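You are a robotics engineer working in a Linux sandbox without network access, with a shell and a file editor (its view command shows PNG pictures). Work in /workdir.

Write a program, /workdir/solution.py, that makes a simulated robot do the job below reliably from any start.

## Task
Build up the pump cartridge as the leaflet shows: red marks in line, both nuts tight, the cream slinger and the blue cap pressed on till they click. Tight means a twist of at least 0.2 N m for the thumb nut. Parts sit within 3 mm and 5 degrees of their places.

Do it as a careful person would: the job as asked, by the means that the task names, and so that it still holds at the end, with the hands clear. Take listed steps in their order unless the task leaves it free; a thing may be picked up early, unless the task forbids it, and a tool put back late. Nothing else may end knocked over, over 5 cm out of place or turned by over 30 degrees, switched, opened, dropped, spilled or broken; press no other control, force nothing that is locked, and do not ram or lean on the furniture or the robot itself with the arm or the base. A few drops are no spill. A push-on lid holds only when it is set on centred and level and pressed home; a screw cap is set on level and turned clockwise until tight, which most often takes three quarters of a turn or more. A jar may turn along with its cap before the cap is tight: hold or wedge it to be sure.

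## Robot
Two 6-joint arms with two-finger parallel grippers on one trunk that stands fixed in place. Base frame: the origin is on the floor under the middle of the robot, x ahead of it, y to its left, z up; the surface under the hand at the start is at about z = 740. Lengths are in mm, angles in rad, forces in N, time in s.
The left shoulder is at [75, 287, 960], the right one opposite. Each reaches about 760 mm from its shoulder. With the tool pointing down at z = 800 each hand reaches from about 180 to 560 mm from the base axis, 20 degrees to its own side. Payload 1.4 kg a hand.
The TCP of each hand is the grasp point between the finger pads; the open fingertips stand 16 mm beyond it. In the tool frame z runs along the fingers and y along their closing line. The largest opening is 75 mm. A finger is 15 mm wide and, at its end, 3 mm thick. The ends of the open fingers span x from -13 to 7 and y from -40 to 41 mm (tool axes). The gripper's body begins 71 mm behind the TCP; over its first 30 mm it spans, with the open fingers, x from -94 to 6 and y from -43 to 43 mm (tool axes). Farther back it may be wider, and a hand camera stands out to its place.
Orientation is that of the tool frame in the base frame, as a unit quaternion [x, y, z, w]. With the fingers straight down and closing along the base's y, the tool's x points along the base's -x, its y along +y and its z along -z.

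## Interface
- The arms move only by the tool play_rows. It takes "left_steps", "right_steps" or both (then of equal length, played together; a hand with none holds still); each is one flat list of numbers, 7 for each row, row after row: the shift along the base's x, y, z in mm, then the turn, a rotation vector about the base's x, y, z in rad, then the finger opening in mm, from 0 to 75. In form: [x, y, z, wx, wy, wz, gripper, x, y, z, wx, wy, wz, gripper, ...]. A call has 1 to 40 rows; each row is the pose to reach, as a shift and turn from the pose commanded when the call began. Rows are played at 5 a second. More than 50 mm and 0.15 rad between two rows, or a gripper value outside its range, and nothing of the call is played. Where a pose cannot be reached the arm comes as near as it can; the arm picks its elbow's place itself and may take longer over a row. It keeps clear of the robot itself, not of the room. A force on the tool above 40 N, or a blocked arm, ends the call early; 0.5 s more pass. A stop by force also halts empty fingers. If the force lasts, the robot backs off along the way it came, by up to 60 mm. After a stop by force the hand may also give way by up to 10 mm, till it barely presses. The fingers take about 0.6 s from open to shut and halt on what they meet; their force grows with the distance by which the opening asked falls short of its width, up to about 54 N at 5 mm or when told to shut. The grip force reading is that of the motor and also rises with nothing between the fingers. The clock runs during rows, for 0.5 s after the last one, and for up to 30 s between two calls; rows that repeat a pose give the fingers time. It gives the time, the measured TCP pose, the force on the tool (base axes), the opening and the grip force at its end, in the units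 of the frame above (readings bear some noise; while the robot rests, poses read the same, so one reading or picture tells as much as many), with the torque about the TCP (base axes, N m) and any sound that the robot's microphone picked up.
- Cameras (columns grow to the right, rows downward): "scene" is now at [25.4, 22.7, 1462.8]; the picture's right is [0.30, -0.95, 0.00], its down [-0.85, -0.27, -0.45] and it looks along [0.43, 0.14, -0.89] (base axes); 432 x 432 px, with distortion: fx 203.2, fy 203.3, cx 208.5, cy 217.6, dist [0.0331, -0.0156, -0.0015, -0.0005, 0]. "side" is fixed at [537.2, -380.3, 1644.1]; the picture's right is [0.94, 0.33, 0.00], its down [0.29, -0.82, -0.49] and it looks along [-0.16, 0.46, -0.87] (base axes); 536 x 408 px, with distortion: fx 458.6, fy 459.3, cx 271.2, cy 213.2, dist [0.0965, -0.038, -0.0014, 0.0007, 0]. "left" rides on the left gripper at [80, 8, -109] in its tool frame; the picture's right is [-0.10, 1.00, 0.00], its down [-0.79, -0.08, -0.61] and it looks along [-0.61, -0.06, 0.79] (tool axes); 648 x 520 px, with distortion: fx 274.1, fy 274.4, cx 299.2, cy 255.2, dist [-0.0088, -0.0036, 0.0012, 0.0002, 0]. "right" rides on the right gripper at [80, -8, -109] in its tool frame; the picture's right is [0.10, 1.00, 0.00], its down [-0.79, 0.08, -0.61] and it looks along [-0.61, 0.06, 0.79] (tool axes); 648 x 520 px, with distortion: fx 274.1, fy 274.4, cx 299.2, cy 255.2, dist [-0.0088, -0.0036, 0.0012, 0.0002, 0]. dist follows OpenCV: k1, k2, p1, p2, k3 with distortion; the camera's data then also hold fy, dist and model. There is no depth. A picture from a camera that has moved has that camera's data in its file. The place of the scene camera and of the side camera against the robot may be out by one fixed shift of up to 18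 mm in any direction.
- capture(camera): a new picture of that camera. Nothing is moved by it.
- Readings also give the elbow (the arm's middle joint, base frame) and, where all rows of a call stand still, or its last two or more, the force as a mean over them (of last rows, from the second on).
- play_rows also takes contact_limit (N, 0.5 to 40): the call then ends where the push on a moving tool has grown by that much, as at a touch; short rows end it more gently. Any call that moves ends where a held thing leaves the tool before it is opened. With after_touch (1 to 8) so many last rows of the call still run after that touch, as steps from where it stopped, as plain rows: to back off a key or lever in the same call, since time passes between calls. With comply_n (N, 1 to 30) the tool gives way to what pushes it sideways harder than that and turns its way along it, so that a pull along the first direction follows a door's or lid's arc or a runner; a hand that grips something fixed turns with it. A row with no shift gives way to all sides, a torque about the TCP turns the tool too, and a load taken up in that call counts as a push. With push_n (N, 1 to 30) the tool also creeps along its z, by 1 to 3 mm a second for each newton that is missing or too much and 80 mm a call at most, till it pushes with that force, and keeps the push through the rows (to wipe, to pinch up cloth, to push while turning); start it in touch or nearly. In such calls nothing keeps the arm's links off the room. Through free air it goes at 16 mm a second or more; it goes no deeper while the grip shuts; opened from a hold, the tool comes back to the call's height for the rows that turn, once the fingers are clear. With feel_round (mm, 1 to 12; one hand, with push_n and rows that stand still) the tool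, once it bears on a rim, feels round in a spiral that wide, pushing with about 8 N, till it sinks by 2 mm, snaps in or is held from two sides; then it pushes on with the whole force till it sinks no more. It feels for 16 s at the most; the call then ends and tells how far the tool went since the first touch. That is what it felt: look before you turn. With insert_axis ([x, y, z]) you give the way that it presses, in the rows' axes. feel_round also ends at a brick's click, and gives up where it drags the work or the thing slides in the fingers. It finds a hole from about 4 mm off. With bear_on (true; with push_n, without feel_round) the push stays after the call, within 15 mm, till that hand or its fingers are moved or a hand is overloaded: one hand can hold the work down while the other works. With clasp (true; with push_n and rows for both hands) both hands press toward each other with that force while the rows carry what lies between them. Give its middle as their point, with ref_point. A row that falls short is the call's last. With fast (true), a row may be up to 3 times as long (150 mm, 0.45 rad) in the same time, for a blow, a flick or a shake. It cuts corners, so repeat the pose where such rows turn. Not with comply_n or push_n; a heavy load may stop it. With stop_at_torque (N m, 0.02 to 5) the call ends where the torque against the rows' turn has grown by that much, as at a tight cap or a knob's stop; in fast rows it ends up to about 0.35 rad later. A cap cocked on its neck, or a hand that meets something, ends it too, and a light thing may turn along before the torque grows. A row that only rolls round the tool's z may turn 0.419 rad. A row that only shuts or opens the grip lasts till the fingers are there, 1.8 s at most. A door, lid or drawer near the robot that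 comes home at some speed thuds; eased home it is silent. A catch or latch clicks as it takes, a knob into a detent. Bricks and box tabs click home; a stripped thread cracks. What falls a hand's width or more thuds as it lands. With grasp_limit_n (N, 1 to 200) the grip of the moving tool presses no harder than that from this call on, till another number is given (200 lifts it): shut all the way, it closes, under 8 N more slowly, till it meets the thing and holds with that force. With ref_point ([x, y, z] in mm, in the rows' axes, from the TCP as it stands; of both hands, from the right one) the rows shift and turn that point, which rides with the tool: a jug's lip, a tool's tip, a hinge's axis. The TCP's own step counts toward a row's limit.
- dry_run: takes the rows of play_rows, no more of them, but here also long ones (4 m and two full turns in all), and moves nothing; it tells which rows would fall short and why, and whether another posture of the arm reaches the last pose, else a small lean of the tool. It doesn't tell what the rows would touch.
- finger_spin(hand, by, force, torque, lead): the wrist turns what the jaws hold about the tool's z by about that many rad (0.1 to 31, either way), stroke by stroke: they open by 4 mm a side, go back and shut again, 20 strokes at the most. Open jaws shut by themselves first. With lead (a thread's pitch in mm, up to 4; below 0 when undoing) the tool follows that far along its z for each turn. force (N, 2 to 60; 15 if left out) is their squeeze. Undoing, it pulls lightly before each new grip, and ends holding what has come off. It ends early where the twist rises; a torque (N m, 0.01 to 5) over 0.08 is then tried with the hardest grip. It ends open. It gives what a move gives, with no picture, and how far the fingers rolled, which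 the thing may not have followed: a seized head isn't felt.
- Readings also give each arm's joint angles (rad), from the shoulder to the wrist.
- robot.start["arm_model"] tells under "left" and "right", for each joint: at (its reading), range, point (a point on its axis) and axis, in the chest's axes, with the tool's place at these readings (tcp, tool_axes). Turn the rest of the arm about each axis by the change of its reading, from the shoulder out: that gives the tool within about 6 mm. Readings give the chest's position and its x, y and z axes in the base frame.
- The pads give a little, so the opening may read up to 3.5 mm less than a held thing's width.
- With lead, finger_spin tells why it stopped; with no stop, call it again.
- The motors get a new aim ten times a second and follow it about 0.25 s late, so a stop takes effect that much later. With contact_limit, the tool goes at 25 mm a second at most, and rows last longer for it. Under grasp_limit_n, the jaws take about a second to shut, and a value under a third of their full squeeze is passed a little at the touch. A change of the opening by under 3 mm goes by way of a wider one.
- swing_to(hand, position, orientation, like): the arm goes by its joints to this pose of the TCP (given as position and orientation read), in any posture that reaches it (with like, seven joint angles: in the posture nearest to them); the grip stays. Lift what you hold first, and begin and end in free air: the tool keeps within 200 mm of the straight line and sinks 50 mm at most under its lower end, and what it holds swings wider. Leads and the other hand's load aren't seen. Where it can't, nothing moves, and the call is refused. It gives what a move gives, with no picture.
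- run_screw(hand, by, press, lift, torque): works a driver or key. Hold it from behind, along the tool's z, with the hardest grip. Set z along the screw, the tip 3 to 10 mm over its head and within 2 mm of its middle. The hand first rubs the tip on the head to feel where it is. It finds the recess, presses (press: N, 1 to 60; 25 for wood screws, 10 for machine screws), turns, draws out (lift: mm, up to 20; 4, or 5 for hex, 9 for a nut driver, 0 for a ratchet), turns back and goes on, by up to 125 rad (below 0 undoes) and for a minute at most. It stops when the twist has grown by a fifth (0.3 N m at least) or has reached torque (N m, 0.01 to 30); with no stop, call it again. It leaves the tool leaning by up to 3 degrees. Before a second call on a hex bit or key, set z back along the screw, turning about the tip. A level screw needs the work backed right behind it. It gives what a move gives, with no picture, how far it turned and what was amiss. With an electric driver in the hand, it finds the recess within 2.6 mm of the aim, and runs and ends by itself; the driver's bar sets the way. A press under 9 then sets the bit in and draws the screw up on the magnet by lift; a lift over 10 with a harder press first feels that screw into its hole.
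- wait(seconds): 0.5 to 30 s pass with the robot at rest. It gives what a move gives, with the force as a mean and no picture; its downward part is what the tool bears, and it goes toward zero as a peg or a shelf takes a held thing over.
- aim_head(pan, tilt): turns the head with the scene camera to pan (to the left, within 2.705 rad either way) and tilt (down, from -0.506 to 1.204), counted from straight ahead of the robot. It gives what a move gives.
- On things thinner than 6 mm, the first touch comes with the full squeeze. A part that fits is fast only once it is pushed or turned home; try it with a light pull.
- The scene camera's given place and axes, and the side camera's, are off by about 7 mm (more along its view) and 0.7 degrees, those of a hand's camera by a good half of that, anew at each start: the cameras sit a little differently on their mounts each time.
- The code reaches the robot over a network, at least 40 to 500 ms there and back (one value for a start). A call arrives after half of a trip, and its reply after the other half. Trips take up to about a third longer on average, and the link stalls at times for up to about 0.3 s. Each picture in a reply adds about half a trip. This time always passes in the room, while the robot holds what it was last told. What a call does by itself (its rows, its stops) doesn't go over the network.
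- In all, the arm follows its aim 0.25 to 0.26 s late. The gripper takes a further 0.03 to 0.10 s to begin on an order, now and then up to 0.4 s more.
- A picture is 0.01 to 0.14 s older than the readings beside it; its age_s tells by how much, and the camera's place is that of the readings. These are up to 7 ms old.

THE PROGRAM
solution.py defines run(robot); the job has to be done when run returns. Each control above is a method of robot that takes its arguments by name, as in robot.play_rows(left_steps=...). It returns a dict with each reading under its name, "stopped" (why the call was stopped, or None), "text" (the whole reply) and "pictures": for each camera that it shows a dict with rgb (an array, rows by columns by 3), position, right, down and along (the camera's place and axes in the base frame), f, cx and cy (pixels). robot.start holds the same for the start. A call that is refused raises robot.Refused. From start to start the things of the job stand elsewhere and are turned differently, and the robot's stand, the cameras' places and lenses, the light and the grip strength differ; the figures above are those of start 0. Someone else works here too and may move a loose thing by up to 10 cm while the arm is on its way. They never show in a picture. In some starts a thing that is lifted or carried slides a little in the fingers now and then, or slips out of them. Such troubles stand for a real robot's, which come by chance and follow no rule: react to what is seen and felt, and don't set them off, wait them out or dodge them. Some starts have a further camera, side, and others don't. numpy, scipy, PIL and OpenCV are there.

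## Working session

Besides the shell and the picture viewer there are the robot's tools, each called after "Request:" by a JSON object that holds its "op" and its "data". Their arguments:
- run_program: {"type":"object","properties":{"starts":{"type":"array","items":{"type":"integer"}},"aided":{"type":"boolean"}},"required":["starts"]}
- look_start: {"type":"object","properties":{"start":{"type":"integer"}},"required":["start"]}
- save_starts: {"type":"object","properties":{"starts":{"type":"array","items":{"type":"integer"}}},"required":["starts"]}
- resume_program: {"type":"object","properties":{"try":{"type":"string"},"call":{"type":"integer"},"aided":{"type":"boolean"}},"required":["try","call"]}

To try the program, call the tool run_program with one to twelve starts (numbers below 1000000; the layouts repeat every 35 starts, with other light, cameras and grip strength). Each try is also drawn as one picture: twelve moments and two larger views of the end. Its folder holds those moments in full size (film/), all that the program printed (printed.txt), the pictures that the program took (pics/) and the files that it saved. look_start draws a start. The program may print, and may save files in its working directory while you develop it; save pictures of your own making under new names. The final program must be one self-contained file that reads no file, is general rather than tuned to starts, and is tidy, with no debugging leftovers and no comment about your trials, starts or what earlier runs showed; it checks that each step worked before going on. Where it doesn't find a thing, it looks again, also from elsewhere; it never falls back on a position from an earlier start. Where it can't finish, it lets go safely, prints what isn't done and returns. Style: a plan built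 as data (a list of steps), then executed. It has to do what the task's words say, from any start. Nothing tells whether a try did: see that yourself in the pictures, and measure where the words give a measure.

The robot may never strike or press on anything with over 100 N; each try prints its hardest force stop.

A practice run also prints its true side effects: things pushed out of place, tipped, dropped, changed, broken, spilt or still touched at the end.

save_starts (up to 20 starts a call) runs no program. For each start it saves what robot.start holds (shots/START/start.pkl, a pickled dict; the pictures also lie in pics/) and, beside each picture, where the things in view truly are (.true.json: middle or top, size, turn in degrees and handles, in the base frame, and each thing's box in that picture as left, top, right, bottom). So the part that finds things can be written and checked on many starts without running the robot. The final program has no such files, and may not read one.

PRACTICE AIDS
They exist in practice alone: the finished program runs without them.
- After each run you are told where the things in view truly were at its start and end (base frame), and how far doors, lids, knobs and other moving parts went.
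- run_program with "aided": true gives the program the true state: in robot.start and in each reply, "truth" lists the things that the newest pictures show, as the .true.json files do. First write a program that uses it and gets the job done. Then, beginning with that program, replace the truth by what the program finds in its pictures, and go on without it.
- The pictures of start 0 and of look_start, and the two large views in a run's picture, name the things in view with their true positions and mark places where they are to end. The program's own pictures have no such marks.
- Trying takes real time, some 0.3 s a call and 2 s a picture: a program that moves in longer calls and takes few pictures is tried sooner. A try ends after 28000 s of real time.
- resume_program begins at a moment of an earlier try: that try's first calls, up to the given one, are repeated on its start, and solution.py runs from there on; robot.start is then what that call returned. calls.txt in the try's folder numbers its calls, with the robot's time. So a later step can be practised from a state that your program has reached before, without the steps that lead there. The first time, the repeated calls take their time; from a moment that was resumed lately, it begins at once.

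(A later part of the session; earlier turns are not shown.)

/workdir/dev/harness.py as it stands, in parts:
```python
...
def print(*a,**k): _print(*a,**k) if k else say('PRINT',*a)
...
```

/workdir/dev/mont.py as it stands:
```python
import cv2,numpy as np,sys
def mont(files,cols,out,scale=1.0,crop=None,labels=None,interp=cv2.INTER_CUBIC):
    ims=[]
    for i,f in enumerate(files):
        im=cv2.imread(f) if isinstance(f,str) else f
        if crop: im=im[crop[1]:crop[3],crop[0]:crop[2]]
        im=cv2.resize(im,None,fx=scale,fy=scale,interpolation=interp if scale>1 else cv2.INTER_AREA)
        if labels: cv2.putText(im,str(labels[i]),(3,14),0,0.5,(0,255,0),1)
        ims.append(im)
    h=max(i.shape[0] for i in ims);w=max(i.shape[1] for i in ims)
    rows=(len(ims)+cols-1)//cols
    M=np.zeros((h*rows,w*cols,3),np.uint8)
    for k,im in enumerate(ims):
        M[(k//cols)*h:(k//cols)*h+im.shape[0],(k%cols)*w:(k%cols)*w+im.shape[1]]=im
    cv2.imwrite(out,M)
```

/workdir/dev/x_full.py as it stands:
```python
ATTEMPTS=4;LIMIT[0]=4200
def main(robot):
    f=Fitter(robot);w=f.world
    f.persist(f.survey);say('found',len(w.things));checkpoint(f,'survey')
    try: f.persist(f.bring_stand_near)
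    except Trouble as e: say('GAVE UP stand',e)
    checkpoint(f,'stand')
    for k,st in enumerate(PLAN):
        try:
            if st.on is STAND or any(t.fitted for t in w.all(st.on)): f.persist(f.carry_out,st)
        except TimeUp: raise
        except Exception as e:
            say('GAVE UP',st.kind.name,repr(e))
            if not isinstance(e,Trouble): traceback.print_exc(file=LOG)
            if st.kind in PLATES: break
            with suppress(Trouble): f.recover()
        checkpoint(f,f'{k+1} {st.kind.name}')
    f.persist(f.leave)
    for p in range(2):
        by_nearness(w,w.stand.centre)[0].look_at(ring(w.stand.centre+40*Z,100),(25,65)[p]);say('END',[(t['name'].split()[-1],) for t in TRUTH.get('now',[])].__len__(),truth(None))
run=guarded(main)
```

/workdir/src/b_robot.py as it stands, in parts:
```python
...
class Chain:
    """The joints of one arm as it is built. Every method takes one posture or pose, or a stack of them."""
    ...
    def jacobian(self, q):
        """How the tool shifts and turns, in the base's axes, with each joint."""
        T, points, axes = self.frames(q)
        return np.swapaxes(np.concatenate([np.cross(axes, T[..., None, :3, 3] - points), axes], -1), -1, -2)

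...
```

```bash
cd /workdir; cat src/m_job.py src/z_run.py; cat dev/core.py
```

```text
# ---------------------------------------------------------------- the job

@dataclass(eq=False)
class Step:
    """One part to be fitted: its seat on another part, and the heights over the seat at which it meets a rim."""

    kind: Kind
    on: Kind
    seat: np.ndarray
    rims: tuple
    drop: float = 0.0  # the height from which it is left to slide home, or is pressed or screwed home
    aside: float = 0.0  # how far the first rim's middle lies off the seat's, along y
    finish: str = ""


PLAN = [
    *[Step(PIN, STAND, flat(x, y, 22), (12,), drop=3) for x, y in PIN_HOLES],
    Step(THICK_RING, STAND, flat(0, 0, 34), (74, 14)),
    Step(TALL_ROTOR, STAND, flat(0, 0, 23.5), (22, 10.5), aside=1.5),
    *[Step(LONG_VANE, TALL_ROTOR, flat(x, 0, 10.5), (21.5,), drop=15) for x in (16, -16)],
    Step(MIDDLE_PLATE, STAND, flat(0, 0, 56), (52,)),
    Step(THIN_RING, STAND, flat(0, 0, 66), (42,)),
    Step(SHORT_ROTOR, TALL_ROTOR, flat(0, 0, 42.5), (16, 9.5), aside=1.5),
    *[Step(SHORT_VANE, SHORT_ROTOR, flat(x, 0, 0), (15.5,), drop=10) for x in (16, -16)],
    Step(COVER, STAND, flat(0, 0, 82), (26,)),
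    *[Step(WASHER, STAND, flat(x, 0, 94), (14,), drop=6) for x in STUDS],
    *[Step(NUT, STAND, flat(x, 0, 98), (10,), drop=3, finish="screw") for x in STUDS],
    Step(BUSH, COVER, flat(0, 0, 3), (25, 9)),
    Step(SLINGER, BUSH, flat(0, 0, 18), (7,), finish="click"),
    Step(CAP, COVER, flat(0, -PORT, 3), (9,), finish="click"),
    Step(VALVE, COVER, flat(0, PORT, 3), (9,), drop=2),
]
AROUND = np.array(list(product(np.arange(-3.6, 3.7, 0.3), np.arange(-3.6, 3.7, 0.3), [0])))
ATTEMPTS = 7
EASY_REACH = 460
TIGHT = 0.3  # N m: the twist asked for, and some more for the joints' friction


def fingertip_poses(kind):
    """The ways to set the shut fingertips on the top of a part."""
    leans = np.arange(-52.5, 40, 7.5) * DEG
    corners = np.outer(PAD[0] - 4.5 * np.sign(leans), X) + TIP * Z
    G = pose(kind.size[2] * Z) @ turn(Z, angles(24))[:, None] @ DOWN @ turn(Y, leans) @ pose(-corners)
    return Grips(G.reshape(-1, 4, 4), *np.zeros((3, 24 * len(leans))))


class Fitter:
    """Works through the plan."""

    def __init__(self, robot):
        self.world, self.wishes, self.placed = World(robot), {}, {}
        for arm in self.world.arms:
            arm.read(robot.start)
            arm.stay()

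    # ------------------------------------------------ getting ready

    def survey(self, _):
        pictures = sweep(self.world)
        if self.world.bench is None:
            find_fixtures(self.world, pictures)
        find_parts(self.world, pictures)

    def bring_stand_near(self, _):
        """Slide the stand into reach where it is too far off, first putting aside the parts that are in its way."""
        world = self.world
        for _ in range(12):
            self.seek_lost()
            if not world.holder and min(reach_of(arm, world.stand.centre) for arm in world.arms) < EASY_REACH:
                return
            shift, parts = plan_slide(world)
            if parts and not world.holder:
                grip, arm, part = cheapest((picking(arm, part, part.T), arm, part) for arm in world.arms for part in parts)
                pick(arm, part, grip)
            if world.holder:
                way = [(STAND_SWEEP, shifted(world.stand.T, share * shift)) for share in np.linspace(0, 1, 5)]
                self.put_aside(world.holder, way)
            elif norm(shift) > 15:
                slide_stand(world, shift)
            else:
                return

    # ------------------------------------------------ fetching a part

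    def seat(self, step):
        return self.world.all(step.on)[0].T @ step.seat

    def placing(self, arm, grips, part, step, least=0.0):
        seat = self.seat(step)
        return placing(arm, grips, part, seat, step.drop, CLEAR_HEIGHT - seat[2, 3], least=least)

    def wanted(self, arm, part, step):
        """All grips of a part, at what it costs this arm to fit the part from them."""
        if arm not in self.wishes:
            grips = self.wishes[arm] = self.placing(arm, grips_of(part.kind), part, step)
            grips.cost = on_any_side(grips, part.kind)
        return self.wishes[arm]

    def choose_grip(self, part, T, step):
        """The cost, the arm and the grip to take a part from T with, so that this arm or the other one can fit it."""
        picks = {arm: picking(arm, part, T) for arm in self.world.arms}
        options = [(np.inf, None, None)]
        for arm, grips in picks.items():
            if len(grips.best()):
                total = grips.cost + self.wanted(arm, part, step).cost
                options.append((total.min(), arm, grips[total.argmin()]))
        for arm, grips in picks.items():
            ways = len(grips) // len(part.kind.symmetries)
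            for grip in grips[grips.cost.reshape(-1, ways).argmin(0) * ways + np.arange(ways)].best(24)[::3]:
                if min(option[0] for option in options) > grip.cost + 2.5:
                    cost = meeting(arm, grip, self.wanted(self.world.other(arm), part, step)).cost
                    options.append((grip.cost + 2 + min(cost, 20), arm, grip))
        return min(options, key=lambda option: option[0])

    def take(self, step):
        """Pick up the part for a step that is the easiest to fit."""
        world = self.world
        self.seek_lost()
        if all(part.fitted for part in world.all(step.kind)):
            find_parts(world, sweep(world))
        parts = [part for part in world.all(step.kind) if not part.fitted]
        if not parts:
            raise Trouble(f"no {step.kind.name} is to be seen")
        if step.kind in SIGNS:
            tell_way_round(world, parts[0])
        _, arm, grip, part = min(((*self.choose_grip(part, part.T, step), part) for part in parts),
                                 key=lambda option: option[0])
        if arm is None:
            arm = by_nearness(world, part.centre)[0]
            try:
                grip, = cheapest([(improvised(arm, part),)])
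            except Trouble:
                world.lose(part)
                raise
        pick(arm, part, grip)

    def put_aside(self, arm, keep_free=(), step=None):
        """Set the held part down, for a step so that it is easy to take up and fit from there."""
        part = arm.held
        taker = min(self.world.arms, key=lambda hand: self.wanted(hand, part, step).cost.min()) if step else arm
        tools = list(islice(resting_places(arm, taker, keep_free), 16 if step else 1))
        if not tools:
            raise Trouble(f"there is no place to put the {part.kind.name} down")
        if step:
            tools = sorted(tools[::4 if part.kind.alike == ROUND else 1],
                           key=lambda tool: round(2 * min(self.choose_grip(part, tool @ part.local, step)[0], 99)))
        set_down(arm, tools[0])

    def fetch(self, step):
        """Get a part for the step into a hand that can fit it. Gives that arm and its grip."""
        world, passed = self.world, False
        for _ in range(6):
            if not world.holder:
                self.take(step)
            arm, part = world.holder, world.holder.held
            ways = self.placing(arm, held_grip(arm).turned(part.kind), part, step, -1).best()
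            cost, plan = ways.cost.min(initial=np.inf), Meeting(np.inf)
            if cost > 2.5 and not passed and arm.firm:
                plan = meeting(arm, held_grip(arm)[0], self.wanted(world.other(arm), part, step), 10000)
            passed = plan.cost + 2 < cost
            if passed:
                pass_on(arm, plan)
            elif len(ways):
                return arm, ways[0]
            else:
                self.put_aside(arm, step=step)
        raise Trouble(f"no grip was found from which the {step.kind.name} can be fitted")

    # ------------------------------------------------ fitting it

    def stack(self, step):
        """What to look at to learn where a step's seat is."""
        top = [part for part in self.placed.values() if part.kind in PLATES][-1:]
        return list(dict.fromkeys([self.world.stand, *top, *self.world.all(step.on)]))

    def line_up(self, arm, step, grip):
        """Hold the part just over its first rim and look from two sides. Gives the tool's pose for each height."""
        world, part, other = self.world, arm.held, self.world.other(arm)
        part.reframe(inv(grip.G @ part.local))

        def tool(height):
            return raised(self.seat(step), height) @ inv(part.local)

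        other.make_room(world.stand.centre)
        arm.travel(arm.inverse(tool(CLEAR_HEIGHT - self.seat(step)[2, 3])))
        world.stand.loosen(scatter((1, 1, 0), (0, 0, 1)))
        picture = arm.look()
        if not any([sighted(world, picture, thing) for thing in self.stack(step)[:2]]):
            world.lose(world.stand)
            raise Trouble("the stand is not where it was")
        sight_held(arm, picture)
        arm.settle(arm.straight(tool(step.rims[0] + 7)))
        points = np.r_[ring(part.T[:3, 3], min(part.kind.size[0], 80)), ring(part.centre, 4)]
        side = other.look_at(points, 30, taken=[arm.camera.T[:3, 3]], shun=[arm.inverse(tool(step.drop))])
        may_have_slid(part, 0.5, 1.5)
        for picture in (side, arm.look()):
            for thing in (*self.stack(step), part):
                sighted(world, picture, thing)
        return tool

    def offset(self, part, step):
        """Where a part is, counted from its seat."""
        return part.T[:3, 3] - self.seat(step)[:3, 3]

    def tap(self, arm, step, tool, rim, aim, miss):
        """Set the part on a rim and push it on lightly. Gives where it landed and where it got to.

        The landing is made by the shoulder alone: the other joints stick, so it is known where the part comes down.
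        """
        shoulder = np.eye(6)[1]
        q = arm.inverse(shifted(tool(rim), aim - miss))
        dip = shoulder / -arm.chain.jacobian(q)[2, 1]
        arm.play([*arm.straight(shifted(tool(rim + 4), aim), pace=8), *(q - 3.5 * dip + SHAKE),
                  *(q + shoulder * FRICTION + np.outer((0, 1.5, 2.5), dip))])
        landed = self.offset(arm.held, step)
        deeper = shifted(tool(max(rim - 6, step.drop)), landed * (1, 1, 0) - miss) @ arm.held.local
        wiggle = (0, 0.04, 0.04, -0.04, -0.04, 0) if miss.any() and step.kind.alike < ROUND else (0,)
        arm.shake(arm.inverse(deeper @ turn(Z, wiggle) @ inv(arm.held.local)))
        return landed, self.offset(arm.held, step)

    def start_thread(self, arm):
        """Turn the held nut a little while bearing on it, till it stays on its stud against a light pull."""
        nut, G = arm.held.T, inv(arm.held.local)
        turns = np.linspace(0, 0.5, 5)
        for _ in range(3):
            forth, back = (arm.inverse(raised(nut, -2) @ turn(Z, way * turns) @ G) for way in (-1, 1))
            forth, back = (q[np.minimum.accumulate(arm.chain.room(q)) > 0] for q in (forth, back))
            arm.push = np.r_[-3 * Z, 0, 0, 0]
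            arm.shake([arm.q, *back, *back[::-1], *forth])
            T, arm.push = arm.T, np.zeros(6)
            arm.shake(arm.straight(raised(T, 9), pace=5))
            caught = arm.T[2, 3] - T[2, 3] < 4.5
            arm.shake([arm.inverse(T)])
            if caught:
                return
        raise Trouble("the thumb nut's thread does not catch")

    def feel_in(self, arm, step, tool, rim, middle):
        """Tap the part on a rim, each time where the way in is likeliest, till it goes in. Gives where it did."""
        odds, miss = (1 + (AROUND ** 2).sum(1) / 2) ** -2.5, np.zeros(3)
        caught = np.exp(-cdist(AROUND, AROUND, "sqeuclidean"))
        for _ in range(10):
            aim = middle + AROUND[(caught @ odds).argmax()]
            landed, there = self.tap(arm, step, tool, rim, aim, miss)
            if there[2] < rim - (1.6 if step.finish == "screw" else 2.7):
                return there * (1, 1, 0)
            miss += 0.5 * (landed - aim) * (1, 1, 0)
            for tried, share in ((landed, 0.85), (there, 0.5)):
                odds = odds * (1 - share * np.exp(-((middle + AROUND - tried)[:, :2] ** 2).sum(1) / 0.7))
        raise Trouble(f"the {step.kind.name} does not go in")

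    def lower(self, arm, step, tool):
        middle = step.aside * self.world.stand.T[:3, 1]
        for rim in step.rims:
            middle = (self.feel_in(arm, step, tool, rim, middle) - middle) / 2
        if step.finish:
            return
        for further in (0, 3, 6):
            if self.offset(arm.held, step)[2] > step.drop + 1 + further / 4:
                arm.shake(arm.straight(shifted(tool((step.drop or -2) - further), middle), pace=6))
        if self.offset(arm.held, step)[2] > step.drop + 3:
            raise Trouble(f"the {step.kind.name} does not go home")

    def bear_down(self, arm, forces):
        """Push straight down, harder and harder till there is a click, then ease off."""
        T, clicks = arm.T, self.world.clicks
        for force in forces:
            if self.world.clicks <= clicks:
                arm.push = np.r_[-force * Z, 0, 0, 0]
                arm.shake([arm.inverse(raised(T, arm.T[2, 3] - T[2, 3]))])
        arm.push = np.outer(np.linspace(0.9, 0.1, 10), arm.push)
        arm.play([arm.goal] * 10)
        arm.push = np.zeros(6)

    def rise(self, arm):
        """Draw the empty hand straight up off the stack."""
        T = arm.T
        arm.goal, arm.push = arm.q, np.zeros(6)
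        ends = raised(T, np.linspace(max(CLEAR_HEIGHT + 15 - T[2, 3], 30), 10, 6))
        arm.line(ends[np.argmax(arm.chain.room(arm.inverse(ends)) > 0)], pace=10)

    def release(self, arm, step):
        """Let go of the part, opening as wide as there is room."""
        world, part = self.world, arm.held
        height = self.offset(part, step)[2] if step.finish == "screw" else 0
        openings = np.minimum(arm.width + np.array([5, 9, 14]), WIDEST)
        gaps = [hand_gap(raised(arm.T, np.array([0, 10, 25])), wide, wide, world.obstacles(), 2.5).min() for wide in openings]
        let_go(arm, openings[np.argmax(gaps + openings / 20)], world.stand)
        part.reset(inv(world.stand.T) @ raised(self.seat(step), height), scatter((0.6, 0.6, 0.3), (0.3, 0.3, 1.5)), world.stand)
        part.fitted, self.placed[step] = True, part
        self.rise(arm)

    def place(self, step):
        arm, grip = self.fetch(step)
        tool, clicks = self.line_up(arm, step, grip), self.world.clicks
        try:
            self.lower(arm, step, tool)
            if step.finish == "screw":
                self.start_thread(arm)
            if step.finish == "click" and self.world.clicks == clicks:
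                self.bear_down(arm, (6, 11, 16, 22))
        except Trouble:
            if self.world.clicks <= clicks:
                raise
        self.release(arm, step)

    # ------------------------------------------------ finishing and checking

    def press(self, part, height, forces):
        """Push a part that stands so high over its seat home with the shut fingertips."""
        world = self.world
        grip, arm = cheapest((placing(arm, fingertip_poses(part.kind), part, part.T, 4, height + 35), arm)
                             for arm in world.arms)
        world.other(arm).make_room(part.centre)
        arm.settle(arm.way_to(arm.inverse(raised(part.T @ grip.G, height + 35))), 0)
        sighted(world, arm.look(), world.stand)
        arm.settle(arm.straight(raised(part.T @ grip.G, height + 6)))
        arm.shake(arm.straight(raised(part.T @ grip.G, -1), pace=4))
        self.bear_down(arm, forces)
        self.rise(arm)

    def is_tight(self, arm):
        """Whether the nut between the fingers bears the twist that it has to."""
        arm.goal, T = arm.q, arm.T
        for _ in range(4):
            arm.push[5] -= TIGHT + 0.08 - min(arm.torque[2], TIGHT) if arm.push[5] or arm.torque[2] < 0 else TIGHT
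            arm.grip(0)
            if arm.torque[2] > TIGHT:
                return True
            if abs(yaw_of(arm.T @ inv(T))) > 0.05:
                break
        arm.push = np.zeros(6)
        return False

    def tighten(self, nut, seat):
        """Run a nut down stroke by stroke, quickly at first, till it is tight."""
        world, opening, caught = self.world, 38, nut.T[2, 3] - seat[2, 3]
        (_, grip, angle), arm = max(((stroke(arm, nut), arm) for arm in world.arms), key=lambda option: option[0][0])
        if grip is None:
            raise Trouble("no hand can turn the nut")

        def arc(step):
            return arm.inverse(nut.T @ turn(Z, -np.linspace(0, angle, int(angle / step) + 2)) @ grip.G)

        world.other(arm).withdraw()
        arm.settle(arm.way_to(arm.inverse(raised(nut.T @ grip.G, 30)), opening), opening)
        picture = arm.look()
        nut.loosen(scatter((0, 0, 1), 0))
        for thing in (world.stand, *world.all(COVER), nut):
            sighted(world, picture, thing)
        arm.settle(arm.straight(nut.T @ grip.G, pace=12))
        quick, tight = True, False
        for count in range(int((caught + 4) * 2 * np.pi / angle)):
            quick &= count * angle < 30 and nut.T[2, 3] > seat[2, 3] + 1.5
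            rows = arc(0.3 if quick else 0.13)
            try:
                arm.play([rows[0], rows[0], *rows], 0, **({"fast": True} if quick else {"stop_at_torque": 0.2}))
                stiff = arm.torque[2] > 0.2
            except Stopped as stop:
                stiff = True
                if "torque" not in str(stop) and "held thing" not in str(stop):
                    arm.grip(opening)
                    raise
            between_fingers = 20 < arm.opening < 28
            quick, tight = quick and not stiff, stiff and between_fingers and self.is_tight(arm)
            nut.local = raised(nut.local, -np.clip(nut.T[2, 3] - seat[2, 3], 0, angle / 2 / np.pi))
            if tight or not between_fingers:
                break
            back = arc(0.3)[norm(arc(0.3) - arm.goal, axis=1).argmin()::-1]
            arm.play([back[0], back[0], *back], opening, fast=True)
            if stiff or count % 4 == 1:
                arm.settle(back[-1:])
        arm.grip(opening)
        self.rise(arm)
        if not tight:
            raise Trouble("the thumb nut does not come tight")
        nut.local = inv(world.stand.T) @ seat

    def inspect(self, step, pictures):
        """How clearly the pictures show the step's part at its seat, and how high over it."""
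        part, seat = self.placed[step], self.seat(step)
        guesses = [(part.kind, T) for T in raised(seat, np.arange(0, step.drop + 7, 3))]
        prior = scatter(1, min(60 / part.shape.radius, 5), pose(part.shape.centre))
        finding = recognise(guesses, prior, pictures, self.world.bodies(part), False)
        return finding.merit, finding.T[2, 3] - seat[2, 3] if finding.kind else 0

    def check(self, step):
        """Look whether the part sits home, and push it there if it has stuck on the way."""
        world, part, pictures = self.world, self.placed[step], []
        for arm in world.arms:
            if norm(arm.T[:3, 3] - part.centre) < 350:
                pictures.append(arm.look())
                for thing in self.stack(step):
                    sighted(world, pictures[-1], thing)
        merit, height = self.inspect(step, pictures)
        if merit > 0.35 and height > (6 if part.kind is WASHER else 4) and step.drop and not step.finish:
            self.press(part, height, (2, 4))

    def make_fast(self):
        """Press on the parts that click in, till a click has been heard for each."""
        parts = [part for step, part in self.placed.items() if step.finish == "click"]
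        for part in reversed(parts):
            if self.world.clicks < len(parts):
                self.press(part, 3, (8, 16, 24))
        if self.world.clicks < len(parts):
            raise Trouble(f"the {parts[-1].kind.name} does not click")

    def carry_out(self, step, attempt):
        """Do a step, or what is left of it. Every other attempt begins with a new grip."""
        world, self.wishes = self.world, {}
        if world.holder and attempt % 2 == 0:
            part = world.holder.held
            self.put_aside(world.holder, step=step if part.kind is step.kind else None)
            if part in world.things:
                world.lose(part)
        if step not in self.placed:
            self.place(step)
        part = self.placed[step]
        if step.finish == "screw":
            self.tighten(part, self.seat(step))
        self.make_fast()
        self.check(step)

    # ------------------------------------------------ troubles

    def seek_lost(self):
        world = self.world
        while world.lost:
            kind, point = world.lost.pop()
            if kind is STAND:
                seek_stand(world)
            else:
                seek(world, kind, point)

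    def recover(self):
        """Get the hands clear, feel whether a held part is still there, and look for whatever is lost."""
        world = self.world
        for arm in world.arms:
            if arm.held:
                arm.goal, arm.push = arm.q, np.zeros(6)
                arm.grip(0)
                if arm.opening < 1.2:
                    world.lose(arm.held)
                    arm.held = None
        for arm in sorted(world.arms, key=lambda arm: arm.held is not None):
            arm.back_off()
        for arm in (*world.arms, world.left):
            if not arm.held:
                with suppress(Trouble):
                    arm.withdraw()
        self.seek_lost()

    def persist(self, action, *arguments):
        """Try an action again and again, putting things right in between."""
        for attempt in range(ATTEMPTS):
            try:
                if attempt:
                    self.recover()
                return action(*arguments, attempt)
            except Trouble as trouble:
                if attempt == ATTEMPTS - 1:
                    raise
                print(f"trying again: {trouble}")

    def leave(self, _):
        """Put down what is still held and take both hands away."""
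        if self.world.holder:
            self.put_aside(self.world.holder)
        for arm in self.world.arms:
            arm.back_off()
            arm.withdraw()


def run(robot):
    fitter, left_to_do = Fitter(robot), list(PLAN)
    try:
        fitter.persist(fitter.survey)
        with suppress(Trouble):
            fitter.persist(fitter.bring_stand_near)
        while left_to_do:
            fitter.persist(fitter.carry_out, left_to_do[0])
            left_to_do.pop(0)
        print("The cartridge is built up.")
    except (Trouble, robot.Refused) as trouble:
        print(f"Stopped: {trouble}. Not done: " + ", ".join(step.kind.name for step in left_to_do))
    with suppress(Trouble, robot.Refused):
        fitter.persist(fitter.leave)
"""dev: loads the src modules into one namespace"""
import os;os.environ['OPENBLAS_NUM_THREADS']='1'
import glob,pickle,sys,time
for _f in sorted(glob.glob('/workdir/src/[a-y]_*.py')): exec(compile(open(_f).read(),_f,'exec'))
np.set_printoptions(suppress=True,linewidth=200,precision=2)
from mont import mont
def load(run,sel=None):
    import lib1
    L=pickle.load(open(f'/workdir/runs/{run}/log.pkl','rb'));out=[]
    for n,_,m in L:
        if n=='snap' and m['cam'] in lib1.K and (sel is None or sel(m)):
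            p=Picture(dict(m,rgb=cv2.imread(f'/workdir/runs/{run}/'+m['file'])[...,::-1]));p.h=m['cam'];p.name=m['file'];p.truth=m['truth']
            p.state={h:(lib1.K[h].qmeas(m['state'],h),m['state'][h+'_opening']) for h in lib1.K};out.append(p)
    np.set_printoptions(suppress=True,linewidth=200,precision=2)
    return out
def goto(w,p):
    for a in w.arms: a.moved(*p.state[a.name])
    a=getattr(w,p.h);w.place(p,a);return a
def draw(p,bodies,scale=2,centre=None,box=None,flip=True,gamma=.8,dots=True):
    c0=np.zeros(2,int);sz=p.size
    if centre is not None:
        sz=np.array([box,box]);c0=np.clip(p.pixels(np.array(centre,float))-box/2,0,p.size-box).astype(int)
    im=(255*(p.rgb[c0[1]:c0[1]+sz[1],c0[0]:c0[0]+sz[0],::-1]/255)**gamma).astype('uint8')
    im=cv2.resize(im,None,fx=scale,fy=scale,interpolation=cv2.INTER_CUBIC)
    for k,(s,T) in enumerate(bodies):
        v=View(p,apply(T,s.centre),s.radius,[b for j,b in enumerate(bodies) if j!=k]);o=v.outline(s,T)
        for u in (o[0]+v.corner-c0+.5)*scale-.5: cv2.circle(im,tuple(int(a) for a in np.round(u)),0 if scale<5 else 1,[(0,255,0),(255,255,0),(255,0,255)][k%3],-1)
    return im[::-1,::-1].copy() if flip else im
def ortho(P,z,xr,yr,s=1.,best=False):
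    G=np.stack(np.meshgrid(np.arange(xr[1],xr[0],-s),np.arange(yr[1],yr[0],-s),[z],indexing='ij'),-1)[:,:,0];S=0;W=1e-20
    for p in P:
        u=p.pixels(G);m=cv2.dilate(p.cover(p.grippers),np.ones((15,15)))
        w=p.shows(u)*(sample(m,u)==0)*(300/norm(G-p.T[:3,3],axis=-1))**(6 if not best else 30);S=S+sample(p.rgb,u,cv2.INTER_CUBIC)*w[...,None];W=W+w
    return (S/W[...,None]).astype('uint8')[...,::-1].copy()
from scipy.spatial import cKDTree
def shapefit(items,make,th,prior,iters=4,play=1.,sd=3.,reach=4,name=''):
    """items: list of [pictures,T,bodies]"""
    th=np.array(th,float);n=len(th);th0=th.copy()
    for it in range(iters):
        H=np.eye(n)/np.array(sd)**2;g=H@(th0-th);Q=[];R=[]
        for item in items:
            P,T=item[:2];mk=(lambda t:make(t,*item[3:]));m0=mk(th);ms=[mk(th+.05*e) for e in np.eye(n)]
            V=[View(p,apply(T,m0.centre),m0.radius+10,item[2]) for p in P]
            f=align(m0,T,prior,V,reach if it<2 else 2,play);item[1]=T=f.T;Q.append(f.quality);rows=[]
            if f.quality<.3: continue
            for k,v in enumerate(V):
                px,nn,ln,gr,mo=v.outline(m0,T)
                if len(px)<5: continue
                wd=(reach/2.5 if it<2 else .8);pl,st=v.steps(px,nn,reach);tr=st/(1+(pl/wd)**2)**2;b=np.arange(len(px)),tr.argmax(1);o=px+nn*pl[b][:,None]
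                def res(m):
                    a=v.outline(m,T);d,i=cKDTree(np.c_[a[0],a[3]*100,a[1]*8]).query(np.c_[px,gr*100,nn*8]);return ((px-a[0][i])*unit(a[1][i]+nn)).sum(1)
                A=np.array([-res(m)/.05 for m in ms]).T;w=tr[b]*np.minimum(ln/3,1)*(np.abs(A).max(1)<5)/.16
                S=np.zeros((len(px),2*len(V)));S[:,2*k:2*k+2]=nn;rows.append((A,np.c_[mo,S],w,pl[b]))
            A,Jm,w,r=map(np.concatenate,zip(*rows));K=np.diag(np.r_[np.zeros(6),np.full(2*len(V),play**-2)]);K[:6,:6]=np.linalg.inv(prior)
            Hp=np.linalg.inv(Jm.T@(Jm*w[:,None])+K);C=A.T@(Jm*w[:,None])
            H+=A.T@(A*w[:,None])-C@Hp@C.T;g+=A.T@(w*r)-C@Hp@(Jm.T@(w*r))
        th=th+np.linalg.solve(H,g)*1.2
    print(name,th.round(2),'sd',np.sqrt(np.diag(np.linalg.inv(H))).round(2),'q',np.mean(Q).round(2),np.min(Q).round(2),len(Q))
    return th
import copyreg
KINDS={k.name:k for k in list(globals().values()) if isinstance(k,Kind)}
def _kind(n): return KINDS[n]
def _shape(n): return KINDS[n].shape
def _solids(s): return Shape(*s)
copyreg.pickle(Kind,lambda k:(_kind,(k.name,)))
copyreg.pickle(Shape,lambda s:next(((_shape,(k.name,)) for k in KINDS.values() if k.shape is s),None) or (gripper,(round(2*(s.solids[0].high[:,1].min()+.1),1),)))
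def dump(run,n):
    d=glob.glob(f'/workdir/runs/{run}')[0]+f'/d/{n:04d}';T,fo,mi,di,tr,th,gr,name,c=pickle.load(open(d+'.pkl','rb'));rgb=cv2.imread(d+'.jpg')[...,::-1]
    p=Picture(dict(rgb=rgb,f=fo[0],fy=fo[1],cx=mi[0],cy=mi[1],dist=di));p.T=T;p.grippers=[(gripper(round(o,1)),G) for o,G in gr];p.things=th;p.name=name;p.c=c;p.truth=tr;p.n=n
    return p
def plan_view(w,s=.42,extra=()):
    im=np.full((int(760*s),int(1300*s),3),255,'uint8');px=lambda p:np.round(np.c_[(800-p[:,1])*s,(860-p[:,0])*s]).astype(np.int32)
    for y in (300,-300):
        for r in (440,): cv2.circle(im,tuple(px(np.array([[60,y]]))[0].tolist()),int(r*s),(200,200,200))
    col={WOOD:(150,200,230),STEEL:(130,130,130),WHITE:(225,225,225),NAVY:(120,60,20),BLACK:(0,0,0),BROWN:(20,40,110),BRASS:(0,160,200),CREAM:(0,200,0),BLUE:(255,0,0),RED:(0,0,255)}
    for t in w.things: cv2.fillConvexPoly(im,cv2.convexHull(px(apply(t.T,t.shape.corners))),col[t.kind.colour])
    for sh,T in extra: cv2.polylines(im,[cv2.convexHull(px(apply(T,sh.corners)))],True,(255,0,255))
    return im
def layout(L):
    things,wall,bench=pickle.load(open('/workdir/dev/layouts.pkl','rb'))[L];w=World(None);w.wall,w.bench=wall,bench
    for n,T in things: w.add(KINDS[n],T,scatter(1,1))
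    for a in w.arms: a.moved(rest_posture(a),30);a.stay()
    return w

def pictures_of(run,ns):
    d=glob.glob(f'/workdir/runs/{run}')[0];C=pickle.load(open(d+'/calls.pkl','rb'));w=World(None);P=[]
    for n in ns:
        if not os.path.exists(f'{d}/d/{n:04d}.jpg'): continue
        p=dump(run,n);last={c[1]:c[3] for c in C if c[0]<n};gr=pickle.load(open(f'{d}/d/{n:04d}.pkl','rb'))[6]
        p.postures=[(last.get(a.name,rest_posture(a)),g[0]) for a,g in zip(w.arms,gr)];p.arm=w.arms[int(norm(gr[0][1][:3,3]-p.T[:3,3])>norm(gr[1][1][:3,3]-p.T[:3,3]))];P.append(p)
    return w,P
```

```bash
cd /workdir; cp dev/x_full.py dev/x1.py; cat dev/t47.py; echo ------; cat dev/t43.py; echo ------; cat dev/t41.py; echo -----; cat dev/t31.py; echo ----; cat dev/ed.py; echo; cat dev/mock.py
```

```text
"""EM for the prior of the arm errors"""
from core import *
from t43 import prep
B=dict(base=(np.repeat([1,DEG],3),np.repeat([20,.6],3)),off=(DEG,[1.2,1.2,1.2,3,3,3]),gain=(.01,1),flex=(.001,6),cam=(np.repeat([1,DEG],3),np.repeat([4,.3],3)),tcprot=(np.repeat([1,DEG],3),np.repeat([1e-6,.5],3)),back=(DEG,.3),quad=(.01,.5))
use=sys.argv[1].split(',');U=np.concatenate([np.ones(6)*v[0] for v in B.values()]);sd=np.concatenate([np.ones(6)*v[1]*(1 if k in use or i<5 else 1e-6) for i,(k,v) in enumerate(B.items())])*U;m=len(U)
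NOM=np.array([0,.4,1.6,np.pi-2,np.pi/2,0])
def fit(w,keys,D,sd,mean):
    n,h,q,C,L,ki=D;f0=np.array([v[1] for v in keys.values()]);fs=np.array([v[2] for v in keys.values()])
    W=[a.weight(q[h==k]) for k,a in enumerate(w.arms)]
    def res(x):
        F=f0+x[2*m:].reshape(-1,3)*fs;FT=pose(np.c_[F[:,:2],np.full(len(F),740.)])@turn(Z,F[:,2]);r=np.zeros((len(n),6))
        for k,a in enumerate(w.arms):
            e=(x[k*m:k*m+m]*sd+mean).reshape(-1,6);s=h==k;a.errors[:6]=e[0];dq=q[s]-MID_POSTURE
            a.errors[:3]-=(a.chain.forward(NOM+e[1]*(0,0,0,1,1,1))-a.chain.forward(NOM))[:3,3]*float(sys.argv[2])
            T=a.base@a.chain.forward(q[s]+e[1]+e[2]*dq+e[3]*W[k]+e[6]*(np.tanh((W[k]+a.usual_weight)/.1)-np.tanh(a.usual_weight/.1))+e[7]*dq**2);T[:,:3,:3]=rot(e[5,3:])@T[:,:3,:3];T=T@a.chain.mount@twist(e[4])
            E=inv(T@C[s])@FT[ki[s]];r[s]=np.c_[E[:,:3,3],rotvec(E[:,:3,:3])]
        return (L@r[...,None])[...,0]
    x=np.zeros(2*m+f0.size);wt=np.ones(len(n));act=np.r_[sd/U>1e-4,sd/U>1e-4,np.ones(f0.size,bool)]
    for it in range(4):
        r=res(x)
        if it<2: J=np.stack([(res(x+1e-3*e)-r)/1e-3 if on else 0*r for e,on in zip(np.eye(len(x)),act)],-1)
        if it>0: wt=1/np.sqrt(1+(r**2).sum(1)/40)
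        A=(J*wt[:,None,None]).reshape(-1,len(x));H=A.T@A+np.eye(len(x));x=x-np.linalg.solve(H,A.T@(r*wt[:,None]).ravel()+x)
    r=res(x);c=(r**2).sum(1);ev=(40*np.log1p(c/40)).sum()+x@x+np.linalg.slogdet(H)[1]
    return x[:2*m].reshape(2,m)*sd+mean,np.sqrt(np.diag(np.linalg.inv(H)))[:2*m].reshape(2,m)*sd,c,ev
P=[]
for path in sorted(glob.glob('/tmp/fits_*.pkl')):
    w,keys,D=prep(path)
    if D: ok=D[2][:,2]>.8;P.append((w,keys,[d[ok] for d in D]))
mean=np.zeros(m)
for it in range(3):
    R=[fit(*p,sd,mean) for p in P];E=np.vstack([r[0] for r in R]);S=np.vstack([r[1] for r in R]);print('ev',round(sum(r[3] for r in R)),'chi',np.median([r[2].mean() for r in R]).round(2),len(R))
    g=np.clip(1-S**2/sd**2,1e-3,1);new=mean+(E-mean).sum(0)/np.maximum(g.sum(0),len(g)*.3);sd=np.maximum(np.sqrt(E.var(0)/g.mean(0)),sd/3).clip(0,2*sd);mean=new
for k,a,b in zip(B,(mean/U).reshape(-1,6),(sd/U).reshape(-1,6)):
    if b.max()>1e-4: print(k,a,b)
E=E/U;sg=np.tile([1,-1],len(R));print('regress',[np.linalg.lstsq(np.c_[E[:,9:12],np.ones(len(E))],E[:,k]*(sg if k==1 else 1),rcond=None)[0].round(2) for k in range(3)])
------
"""fit arm error models to the collected fits"""
from core import *
def prep(path):
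    o=[x for x in pickle.load(open(path,'rb')) if x[3] is None or KINDS[x[3]].mass<.02];w=World(None)
    keys={};D=[]
    for n,h,q,held,k,C,I,T,tr in o:
        st=[t for t in tr if 'stand' in t[0]]
        if k=='stand':
            if not st: continue
            key=(*st[0][1][:2],st[0][2]);init=(key[0],key[1],key[2]*DEG);sd=(.4,.4,.4*DEG)
            if abs(wrap(yaw_of(T)-init[2]))>1: continue
        else: key=k;init=(*T[:2,3],yaw_of(T));sd=(30,30,.1)
        keys.setdefault(key,(len(keys),init,sd));a=getattr(w,h)
        cam=a.chain.forward(q)@a.chain.mount;tool=a.chain.forward(q)
        J=adjoint(inv(cam@C)@tool)@np.kron(np.eye(2),tool[:3,:3].T)@a.chain.jacobian(q)*a.PLAY
        S=np.linalg.inv(I+np.linalg.inv(scatter(30,20)))+J@J.T+scatter(.15,.1)
        D.append((n,h=='right',q,C,np.linalg.cholesky(np.linalg.inv(S)).T,keys[key][0]))
    return w,keys,[np.array(c) for c in zip(*D)]
def fit(w,keys,D,sd,mean=None):
    n,h,q,C,L,ki=D;m=len(sd);f0=np.array([v[1] for v in keys.values()]);fs=np.array([v[2] for v in keys.values()])
    mean=np.zeros(m) if mean is None else mean
    W=[a.weight(q[h==k]) for k,a in enumerate(w.arms)]
    def res(x):
        F=f0+x[2*m:].reshape(-1,3)*fs;FT=pose(np.c_[F[:,:2],np.full(len(F),740.)])@turn(Z,F[:,2]);r=np.zeros((len(n),6));globals()["LAST"]=FT
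        for k,a in enumerate(w.arms):
            e=x[k*m:k*m+m]*sd+mean;s=h==k;a.errors[:6]=e[:6];dq=q[s]-MID_POSTURE
            T=a.base@a.chain.forward(q[s]+e[6:12]+e[12:18]*dq+e[18:24]*W[k]+e[36:42]*dq**2)@twist(e[24:30])@a.chain.mount@twist(e[30:36])
            E=inv(T@C[s])@FT[ki[s]];r[s]=np.c_[E[:,:3,3],rotvec(E[:,:3,:3])]
        return (L@r[...,None])[...,0]
    x=np.zeros(2*m+f0.size);wt=np.ones(len(n))
    for it in range(6):
        r=res(x);J=np.stack([(res(x+1e-3*e)-r)/1e-3 for e in np.eye(len(x))],-1)
        if it>1: wt=1/np.sqrt(1+(r**2).sum(1)/40)
        A=(J*wt[:,None,None]).reshape(-1,len(x));H=A.T@A+np.eye(len(x));x=x-np.linalg.solve(H,A.T@(r*wt[:,None]).ravel()+x)
    r=res(x);c=(r**2).sum(1);ev=(40*np.log1p(c/40)).sum()+x@x+np.linalg.slogdet(H)[1]
    return x[:2*m].reshape(2,m)*sd+mean,np.sqrt(np.diag(np.linalg.inv(H)))[:2*m].reshape(2,m)*sd,c,ev
U=np.r_[np.repeat([1,DEG],3),np.full(6,DEG),np.full(6,.01),np.full(6,.001),np.repeat([1,DEG],3),np.repeat([1,DEG],3),np.full(6,.01)]
def show(e): return ' | '.join(' '.join(f'{x:5.1f}' for x in (e/U)[k:k+6]) for k in range(0,42,6) if np.abs(e[k:k+6]).max()>1e-5)
NOW=np.r_[np.repeat([4,.01],3),np.repeat([.02,.035],3),np.repeat([.01,.004],6),np.full(6,1e-9),3,2,4,np.full(3,.3*DEG),np.full(6,1e-9)]
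MEAN=np.zeros(42);MEAN[18:24]=.006
if __name__=='__main__':
  for path in sorted(glob.glob('/tmp/fits_*.pkl')):
    P=prep(path);sd=NOW.copy();_,_,c0,ev0=fit(*P,sd,MEAN)
    sd[:3]=40;sd[6:12]=.1;e,s,c,ev=fit(*P,sd,MEAN)
    print(path[-7:-4],len(c),'chi',c0.mean().round(1),c.mean().round(1),'ev',round(ev0),round(ev))
    for k in (0,1): print('  ',show(e[k]))
  print('  ',show(s[0]))
------
from core import *
import core
for pat in sys.argv[1:]:
  for d in sorted(glob.glob(f'/workdir/runs/{pat}')):
    cks=sorted(glob.glob(d+'/ck_*.pkl'))
    for ck in (cks[0],cks[-1]):
        f,n=pickle.load(open(ck,'rb'));w=f.world
        for a in w.arms:
            e=a.errors;sd=np.sqrt(np.diag(w.doubt))[a.columns];c=untwist(inv(a.chain.mount)@a.camera.local)
            print(d[-3:],n,a.name[0],' | '.join(' '.join(f'{x:4.1f}' for x in (e/sd)[k:k+6]) for k in (0,6,12,18)),'cam',' '.join(f'{x:4.1f}' for x in c/np.repeat([1,DEG],3)))
-----
import sys;sys.path.insert(0,'/workdir/dev')
from core import *
import glob,re
names={'washer':'clamp washer','red valve':'exhaust valve','blue cap':'gas ballast cap','slinger':'oil slinger','stand':'cartridge stand'}
for d in sorted(glob.glob(f'/workdir/runs/{sys.argv[1]}*')):
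    ck=sorted(glob.glob(d+'/ck_*.pkl'))[0];f,n=pickle.load(open(ck,'rb'));tr={}
    for p in sorted(glob.glob(d+'/d/*.pkl')):
        if int(p[-8:-4])<=n:
            for t in pickle.load(open(p,'rb'))[4] or []: tr[t['name'],round(t['centre'][0]/8),round(t['centre'][1]/8)]=t
    out=[]
    for th in f.world.things:
        c=[t for t in tr.values() if t['name']==names.get(th.kind.name,th.kind.name)]
        if th.kind in (LEAFLET,PLATE_TRAY,PARTS_TRAY): continue
        if not c: out.append(f'{th.kind.name}?');continue
        t=min(c,key=lambda t:norm(t['centre']-th.centre));e=norm(t['centre']-th.centre);tl=tilt_of(th.T)/DEG
        if e>8 or abs(tl-t['tilt'])>10 and not(th.kind.reversible and abs(180-tl-t['tilt'])<10) or th.kind is SLINGER or (t['tilt']>20): out.append(f"{th.kind.name} e={e:.0f} tilt {tl:.0f}/{t['tilt']} z={t['centre'][2]-740:.0f}")
    print(d[-3:],len(f.world.things),'; '.join(out))
----
def sub(f,a,b):
    import glob
    f=glob.glob(f'/workdir/src/{f}_*.py')[0] if len(f)==1 else f
    s=open(f).read();assert s.count(a)==1,(f,a,s.count(a));open(f,'w').write(s.replace(a,b))
def swap(f,name,new):
    """replace a top-level def/class or a method by new text"""
    import glob,ast
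    f=glob.glob(f'/workdir/src/{f}_*.py')[0];s=open(f).read();n=ast.parse(s)
    for p in name.split('.'): n,=[x for x in n.body if getattr(x,'name','')==p]
    L=s.split('\n');a=min([n.lineno]+[d.lineno for d in n.decorator_list])
    open(f,'w').write('\n'.join(L[:a-1]+(new.strip('\n').split('\n') if new else [])+L[n.end_lineno+(0 if new else 1 if '.' in name else 2):]))

"""dev: a perfect robot without pictures, to shake out errors in the logic"""
import core,os,sys
os.makedirs('/tmp/mock',exist_ok=True);os.chdir('/tmp/mock')
exec('''
class R:
    Refused=KeyError
def play(s,postures,opening=None,**o):
    postures=np.array(postures)
    if np.isnan(postures).any(): raise Trouble("nan")
    s.aim(postures);CNT[0]+=1;CNT[1]+=len(postures)*.2+.8
    if opening is not None: s.asked=opening
    s.q=s.goal=postures[-1];s.opening=max(s.asked,W[0] if s.asked==0 else 0) if not s.held else s.width
    p=np.atleast_2d(s.push)[-1];s.torque=-1.1*p[3:]+(0,0,.3*('stop_at_torque' in o));s.world.clicks+=p[2]<-23
Hand.play=play;W=[0];CNT=[0,0]
class Pic: pass
def look(s):
    p=Pic();p.arm=s;p.T=s.camera.T;return p
Hand.look=look
World.sight=lambda s,p,a,f,sh,least=0:Fit(f.T,0,60,100)
_c=close_on
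def close_on(a,t,g): W[0]=g.width or g.opening-10;_c(a,t,g);W[0]=24;print(a.name[0]+str(round(g.width)),end=' ')
World.lose=lambda s,t:t.kind is STAND or print('LOSE',end=' ')
Fitter.inspect=lambda *a:(.5,0);_st=Fitter.start_thread
def st_(s,a):
    try: _st(s,a)
    except Trouble as e:
        if 'catch' not in str(e): raise
Fitter.start_thread=st_;way_round=lambda *a:30
_w=Hand.way_to
def way_to(s,q,o=None):
    try: return _w(s,q,o)
    except Trouble:
        o=s.world.other(s);print([(s.forward(x)[:3,3].round(),x,arm_gap(s,x,40).round(),mutual_gap(s,x,o,o.q).round(),body_gap(hand_balls(s,x,40),s.world.obstacles()).round()) for x in (s.goal,q)]);raise
Hand.way_to=way_to
def tr(n):
    g=globals()[n]
    def f(*a): print(n,end=' ');return g(*a)
    globals()[n]=f
for n in ('pass_on','set_down','slide_stand'): tr(n)
_la=Hand.look_at
def look_at(s,pts,*a,**k):
    p=_la(s,pts,*a,**k)
    if p is None or norm(p.T[:3,3]-pts[0])>320: print('NOVIEW' if p is None else 'far',end=' ')
    return p
Hand.look_at=look_at
ATTEMPTS=1
for r in sys.argv[1:]:
    w=layout(int(r));f=Fitter.__new__(Fitter);f.world=w;f.placed={};w.lost=[];w.clicks=0;CNT[:]=0,0;t0=time.time()
    for a in w.arms: a.q=a.goal=rest_posture(a);a.opening=30;a.stay();a.width=0
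    print('\\n##',r,int(r)%35,w.stand.centre.round(),end=' ')
    try: f.persist(f.bring_stand_near)
    except Trouble as e: print('GAVE UP',e,end=' ')
    print(w.stand.centre.round(),end=' ')
    for k,st in enumerate(PLAN):
        if all(t.fitted for t in w.all(st.kind)): t=w.add(st.kind,f.seat(st),scatter(1,1));t.fitted=True;continue
        print(f'|{k+1}',end=' ')
        try: f.persist(f.carry_out,st)
        except Trouble as e:
            print('GAVE UP',e,end=' ')
            if st not in f.placed: t=w.holder.held if w.holder else [t for t in w.all(st.kind) if not t.fitted][0];t.reset(f.seat(st),scatter(1,1));t.fitted=True
            for a in w.arms: a.held=None;a.q=a.goal=rest_posture(a)
    f.persist(f.leave);print(np.round(CNT),round(time.time()-t0),flush=True)
''',core.__dict__)
```

```bash
cd /workdir/dev; cat > t51.py <<'E'
from core import *
print(cv2.__version__)
NOM=np.array([0,.4,1.6,np.pi-2,np.pi/2,0])
for s in (1,-1):
    c=Chain(s);J=c.jacobian(NOM)[:3,3:];Rg=np.array([[-.2,-.39,.04],[-.03*s,1.11*s,-.02*s],[.11,-.26,-.13]])/DEG
    print(-J,'\n',-J+Rg)
E
python t51.py; ls -d /workdir/runs/*/ | awk -F/ '{print $4}' | tr '\n' ' '; head -60 /workdir/runs/030_start156/log.txt | cut -c1-200; ls /tmp/fits_* | wc -l
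```

```text
4.12.0
[[ 240.3    0.     0. ]
 [  -0.  -166.3   44. ]
 [ -44.    -0.    -0. ]] 
 [[ 228.84  -22.35    2.29]
 [  -1.72 -102.7    42.85]
 [ -37.7   -14.9    -7.45]]
[[240.3  -0.    0. ]
 [ -0.  166.3 -44. ]
 [-44.   -0.   -0. ]] 
 [[228.84 -22.35   2.29]
 [  1.72 102.7  -42.85]
 [-37.7  -14.9   -7.45]]
003_start0 004_start0 005_start0 005_start1 006_start1 007_start0 007_start26 008_start2 008_start70 009_start0 009_start26 010_start26 011_start105 011_start106 011_start107 011_start108 011_start109 011_start110 011_start111 011_start112 011_start113 011_start114 011_start115 011_start116 012_start26 013_start117 013_start118 013_start119 013_start120 013_start121 013_start122 013_start123 013_start124 013_start125 013_start126 013_start127 013_start128 014_start0 015_start0 016_start0 017_start0 018_start0 019_start0 020_start0 021_start0 022_start0 023_start0 024_start0 025_start0 026_start0 027_start0 028_start129 028_start130 028_start131 028_start132 028_start133 028_start134 028_start135 028_start136 028_start137 028_start138 028_start139 028_start140 029_start105 029_start106 029_start107 030_start143 030_start144 030_start149 030_start152 030_start155 030_start156 030_start158 030_start162 030_start163 030_start168 030_start171 030_start174 032_start156 032_start171   33 sweep  [0.8s]
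  33 identify [502.5 307.5 753. ] stand 0.43 tilt 2 proof 0 [0.3s]
  33 identify [502.5 307.5 753. ] stand 0.25 tilt 0 proof 0 [0.3s]
  33 identify [502.5 307.5 753. ] stand 0.25 tilt 1 proof 0 [0.3s]
  33 identify [710. 105. 753.] stand 0.21 tilt 4 proof 0 [0.3s]
  33 identify [710. 105. 753.] stand 0.33 tilt 3 proof 0 [0.3s]
  33 identify [710. 105. 753.] stand 0.20 tilt 2 proof 0 [0.3s]
  33 identify [510.  362.5 753. ] stand 0.18 tilt 1 proof 0 [0.3s]
  33 identify [510.  362.5 753. ] stand 0.24 tilt 1 proof 0 [0.3s]
  33 identify [510.  362.5 753. ] stand 0.18 tilt 1 proof 0 [0.3s]
  33 identify [495.  252.5 753. ] stand 0.13 tilt 0 proof 0 [0.3s]
  33 identify [495.  252.5 753. ] stand 0.18 tilt 2 proof 0 [0.3s]
  33 identify [495.  252.5 753. ] stand 0.18 tilt 2 proof 0 [0.3s]
  33 identify [757.5 240.  753. ] leaflet 0.59 tilt 0 proof 0 [0.2s]
  33 identify [445. -35. 753.] parts tray 0.58 tilt 1 proof 0 [0.4s]
  33 identify [487.5 557.5 753. ] plate tray 0.64 tilt 0 proof 0 [0.4s]
  33 find_nested long vane 2 [0.1s]
  33 find_nested dowel pin 2 [0.1s]
  33 find_nested washer 2 [0.1s]
  33 identify [417.5 632.5 762. ] middle plate 0.70 tilt 0 proof 0 [1.5s]
  33 identify [380.  507.5 762. ] end cover 0.81 tilt 0 proof 1 [0.9s]
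  33 identify [405.  347.5 762. ] thick stator ring 0.83 tilt 0 proof 27 [0.9s]
  33 identify [650. 670. 762.] thin stator ring 0.29 tilt 10 proof -41 [1.3s]
  35    see l plate tray q=0.10 n=478 d=193 [ 0. -0.  0.  0.  0.  0.]
  37    see l plate tray q=0.39 n=342 d=133 [-0.  0.  0. -0. -0. -0.]
  39    see l plate tray q=0.46 n=430 d=175 [-2.   0.7 -2.8 -0.2  0.5  0.3]
  39 close_looks [650. 670. 762.] 104.0 [35, 37, 39] [0.6s]
  39 identify [627.5 665.  762. ] thin stator ring 0.02 tilt 1 proof 86 [1.5s]
  39 identify [367.5 607.5 775. ] thin stator ring -0.14 tilt 1 proof 17 [1.8s]
  41    see l plate tray q=0.85 n=729 d=283 [-1.2  0.  -0.9  0.   0.2  0.1]
  43    see l plate tray q=0.75 n=736 d=228 [ 0.1 -4.1 -2.4 -0.4  0.  -0.2]
  45    see l plate tray q=0.70 n=997 d=320 [-1.8 -1.3 -2.8 -0.5  0.3  0.2]
  45 close_looks [368. 608. 775.] 104.0 [41, 43, 45] [0.6s]
  45 identify [412.5 627.5 762. ] thin stator ring 0.12 tilt 0 proof 27 [1.2s]
  45 identify [467.5 660.  749. ] thin stator ring -0.20 tilt 0 proof -13 [1.7s]
  47    see l plate tray q=0.68 n=898 d=276 [ 0.7  0.3 -0.   0.1 -0.1  0.1]
  49    see l plate tray q=0.65 n=578 d=154 [ 0.7 -1.5 -0.3 -0.1 -0.  -0.1]
  51    see l plate tray q=0.80 n=538 d=231 [-0.9  0.9 -1.4  0.   0.2  0.2]
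  51 close_looks [468. 660. 749.] 104.0 [47, 49, 51] [0.5s]
  51 identify [425. 635. 762.] thin stator ring 0.16 tilt 0 proof 57 [1.6s]
  51 identify [347.5 462.5 775. ] thin stator ring -0.11 tilt 1 proof -10 [2.1s]
  53    see l plate tray q=0.71 n=1007 d=314 [-0.9 -0.7 -0.8 -0.1  0.1 -0. ]
  55    see l plate tray q=0.71 n=907 d=266 [-0.6 -1.1 -1.4 -0.1  0.2 -0.2]
  57    see l plate tray q=0.67 n=885 d=369 [ 0.2 -1.  -1.   0.1  0.4 -0.2]
  57 close_looks [348. 462. 775.] 104.0 [53, 55, 57] [0.6s]
  57 identify [375.  502.5 762. ] thin stator ring 0.32 tilt 0 proof 37 [1.9s]
  57 identify [612.5 682.5 775. ] tall rotor 0.02 tilt 1 proof 0 [11.0s]
  59    see l plate tray q=0.58 n=331 d=151 [-0.4  1.2  0.3  0.1 -0.   0.2]
  61    see l plate tray q=0.45 n=293 d=150 [ 0.2  0.   0.   0.  -0.1  0. ]
  63    see l plate tray q=0.11 n=795 d=206 [-0.  0.  0.  0. -0.  0.]
  63 close_looks [612. 682. 775.] 41.672302023631815 [59, 61, 63] [0.6s]
  63 identify [642.5 692.5 762. ] tall rotor -0.01 tilt 0 proof 0 [7.0s]
  63 identify [675.  647.5 762. ] short rotor 0.04 tilt 1 proof 0 [5.9s]
  65    see l plate tray q=0.15 n=535 d=186 [ 0.  0. -0. -0.  0. -0.]
  67    see l plate tray q=0.51 n=324 d=143 [ 1.9 -0.8 -0.1 -0.1 -0.3 -0.2]
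  69    see l plate tray q=0.08 n=604 d=184 [-0.  0.  0. -0. -0.  0.]
  69 close_looks [675. 648. 762.] 41.672302023631815 [65, 67, 69] [0.6s]
  69 identify [635.  662.5 775. ] tall rotor -0.09 tilt 1 proof 0 [10.2s]
  69 identify [285.  642.5 762. ] short rotor 0.45 tilt 0 proof 0 [2.0s]
  70 !! play_rows stopped in row 16 (left hand): the arm was blocked (hand on something outside); the commanded pose is now the measured one ['stopped in row 16 (left hand): the arm was blocked (hand 
26
```

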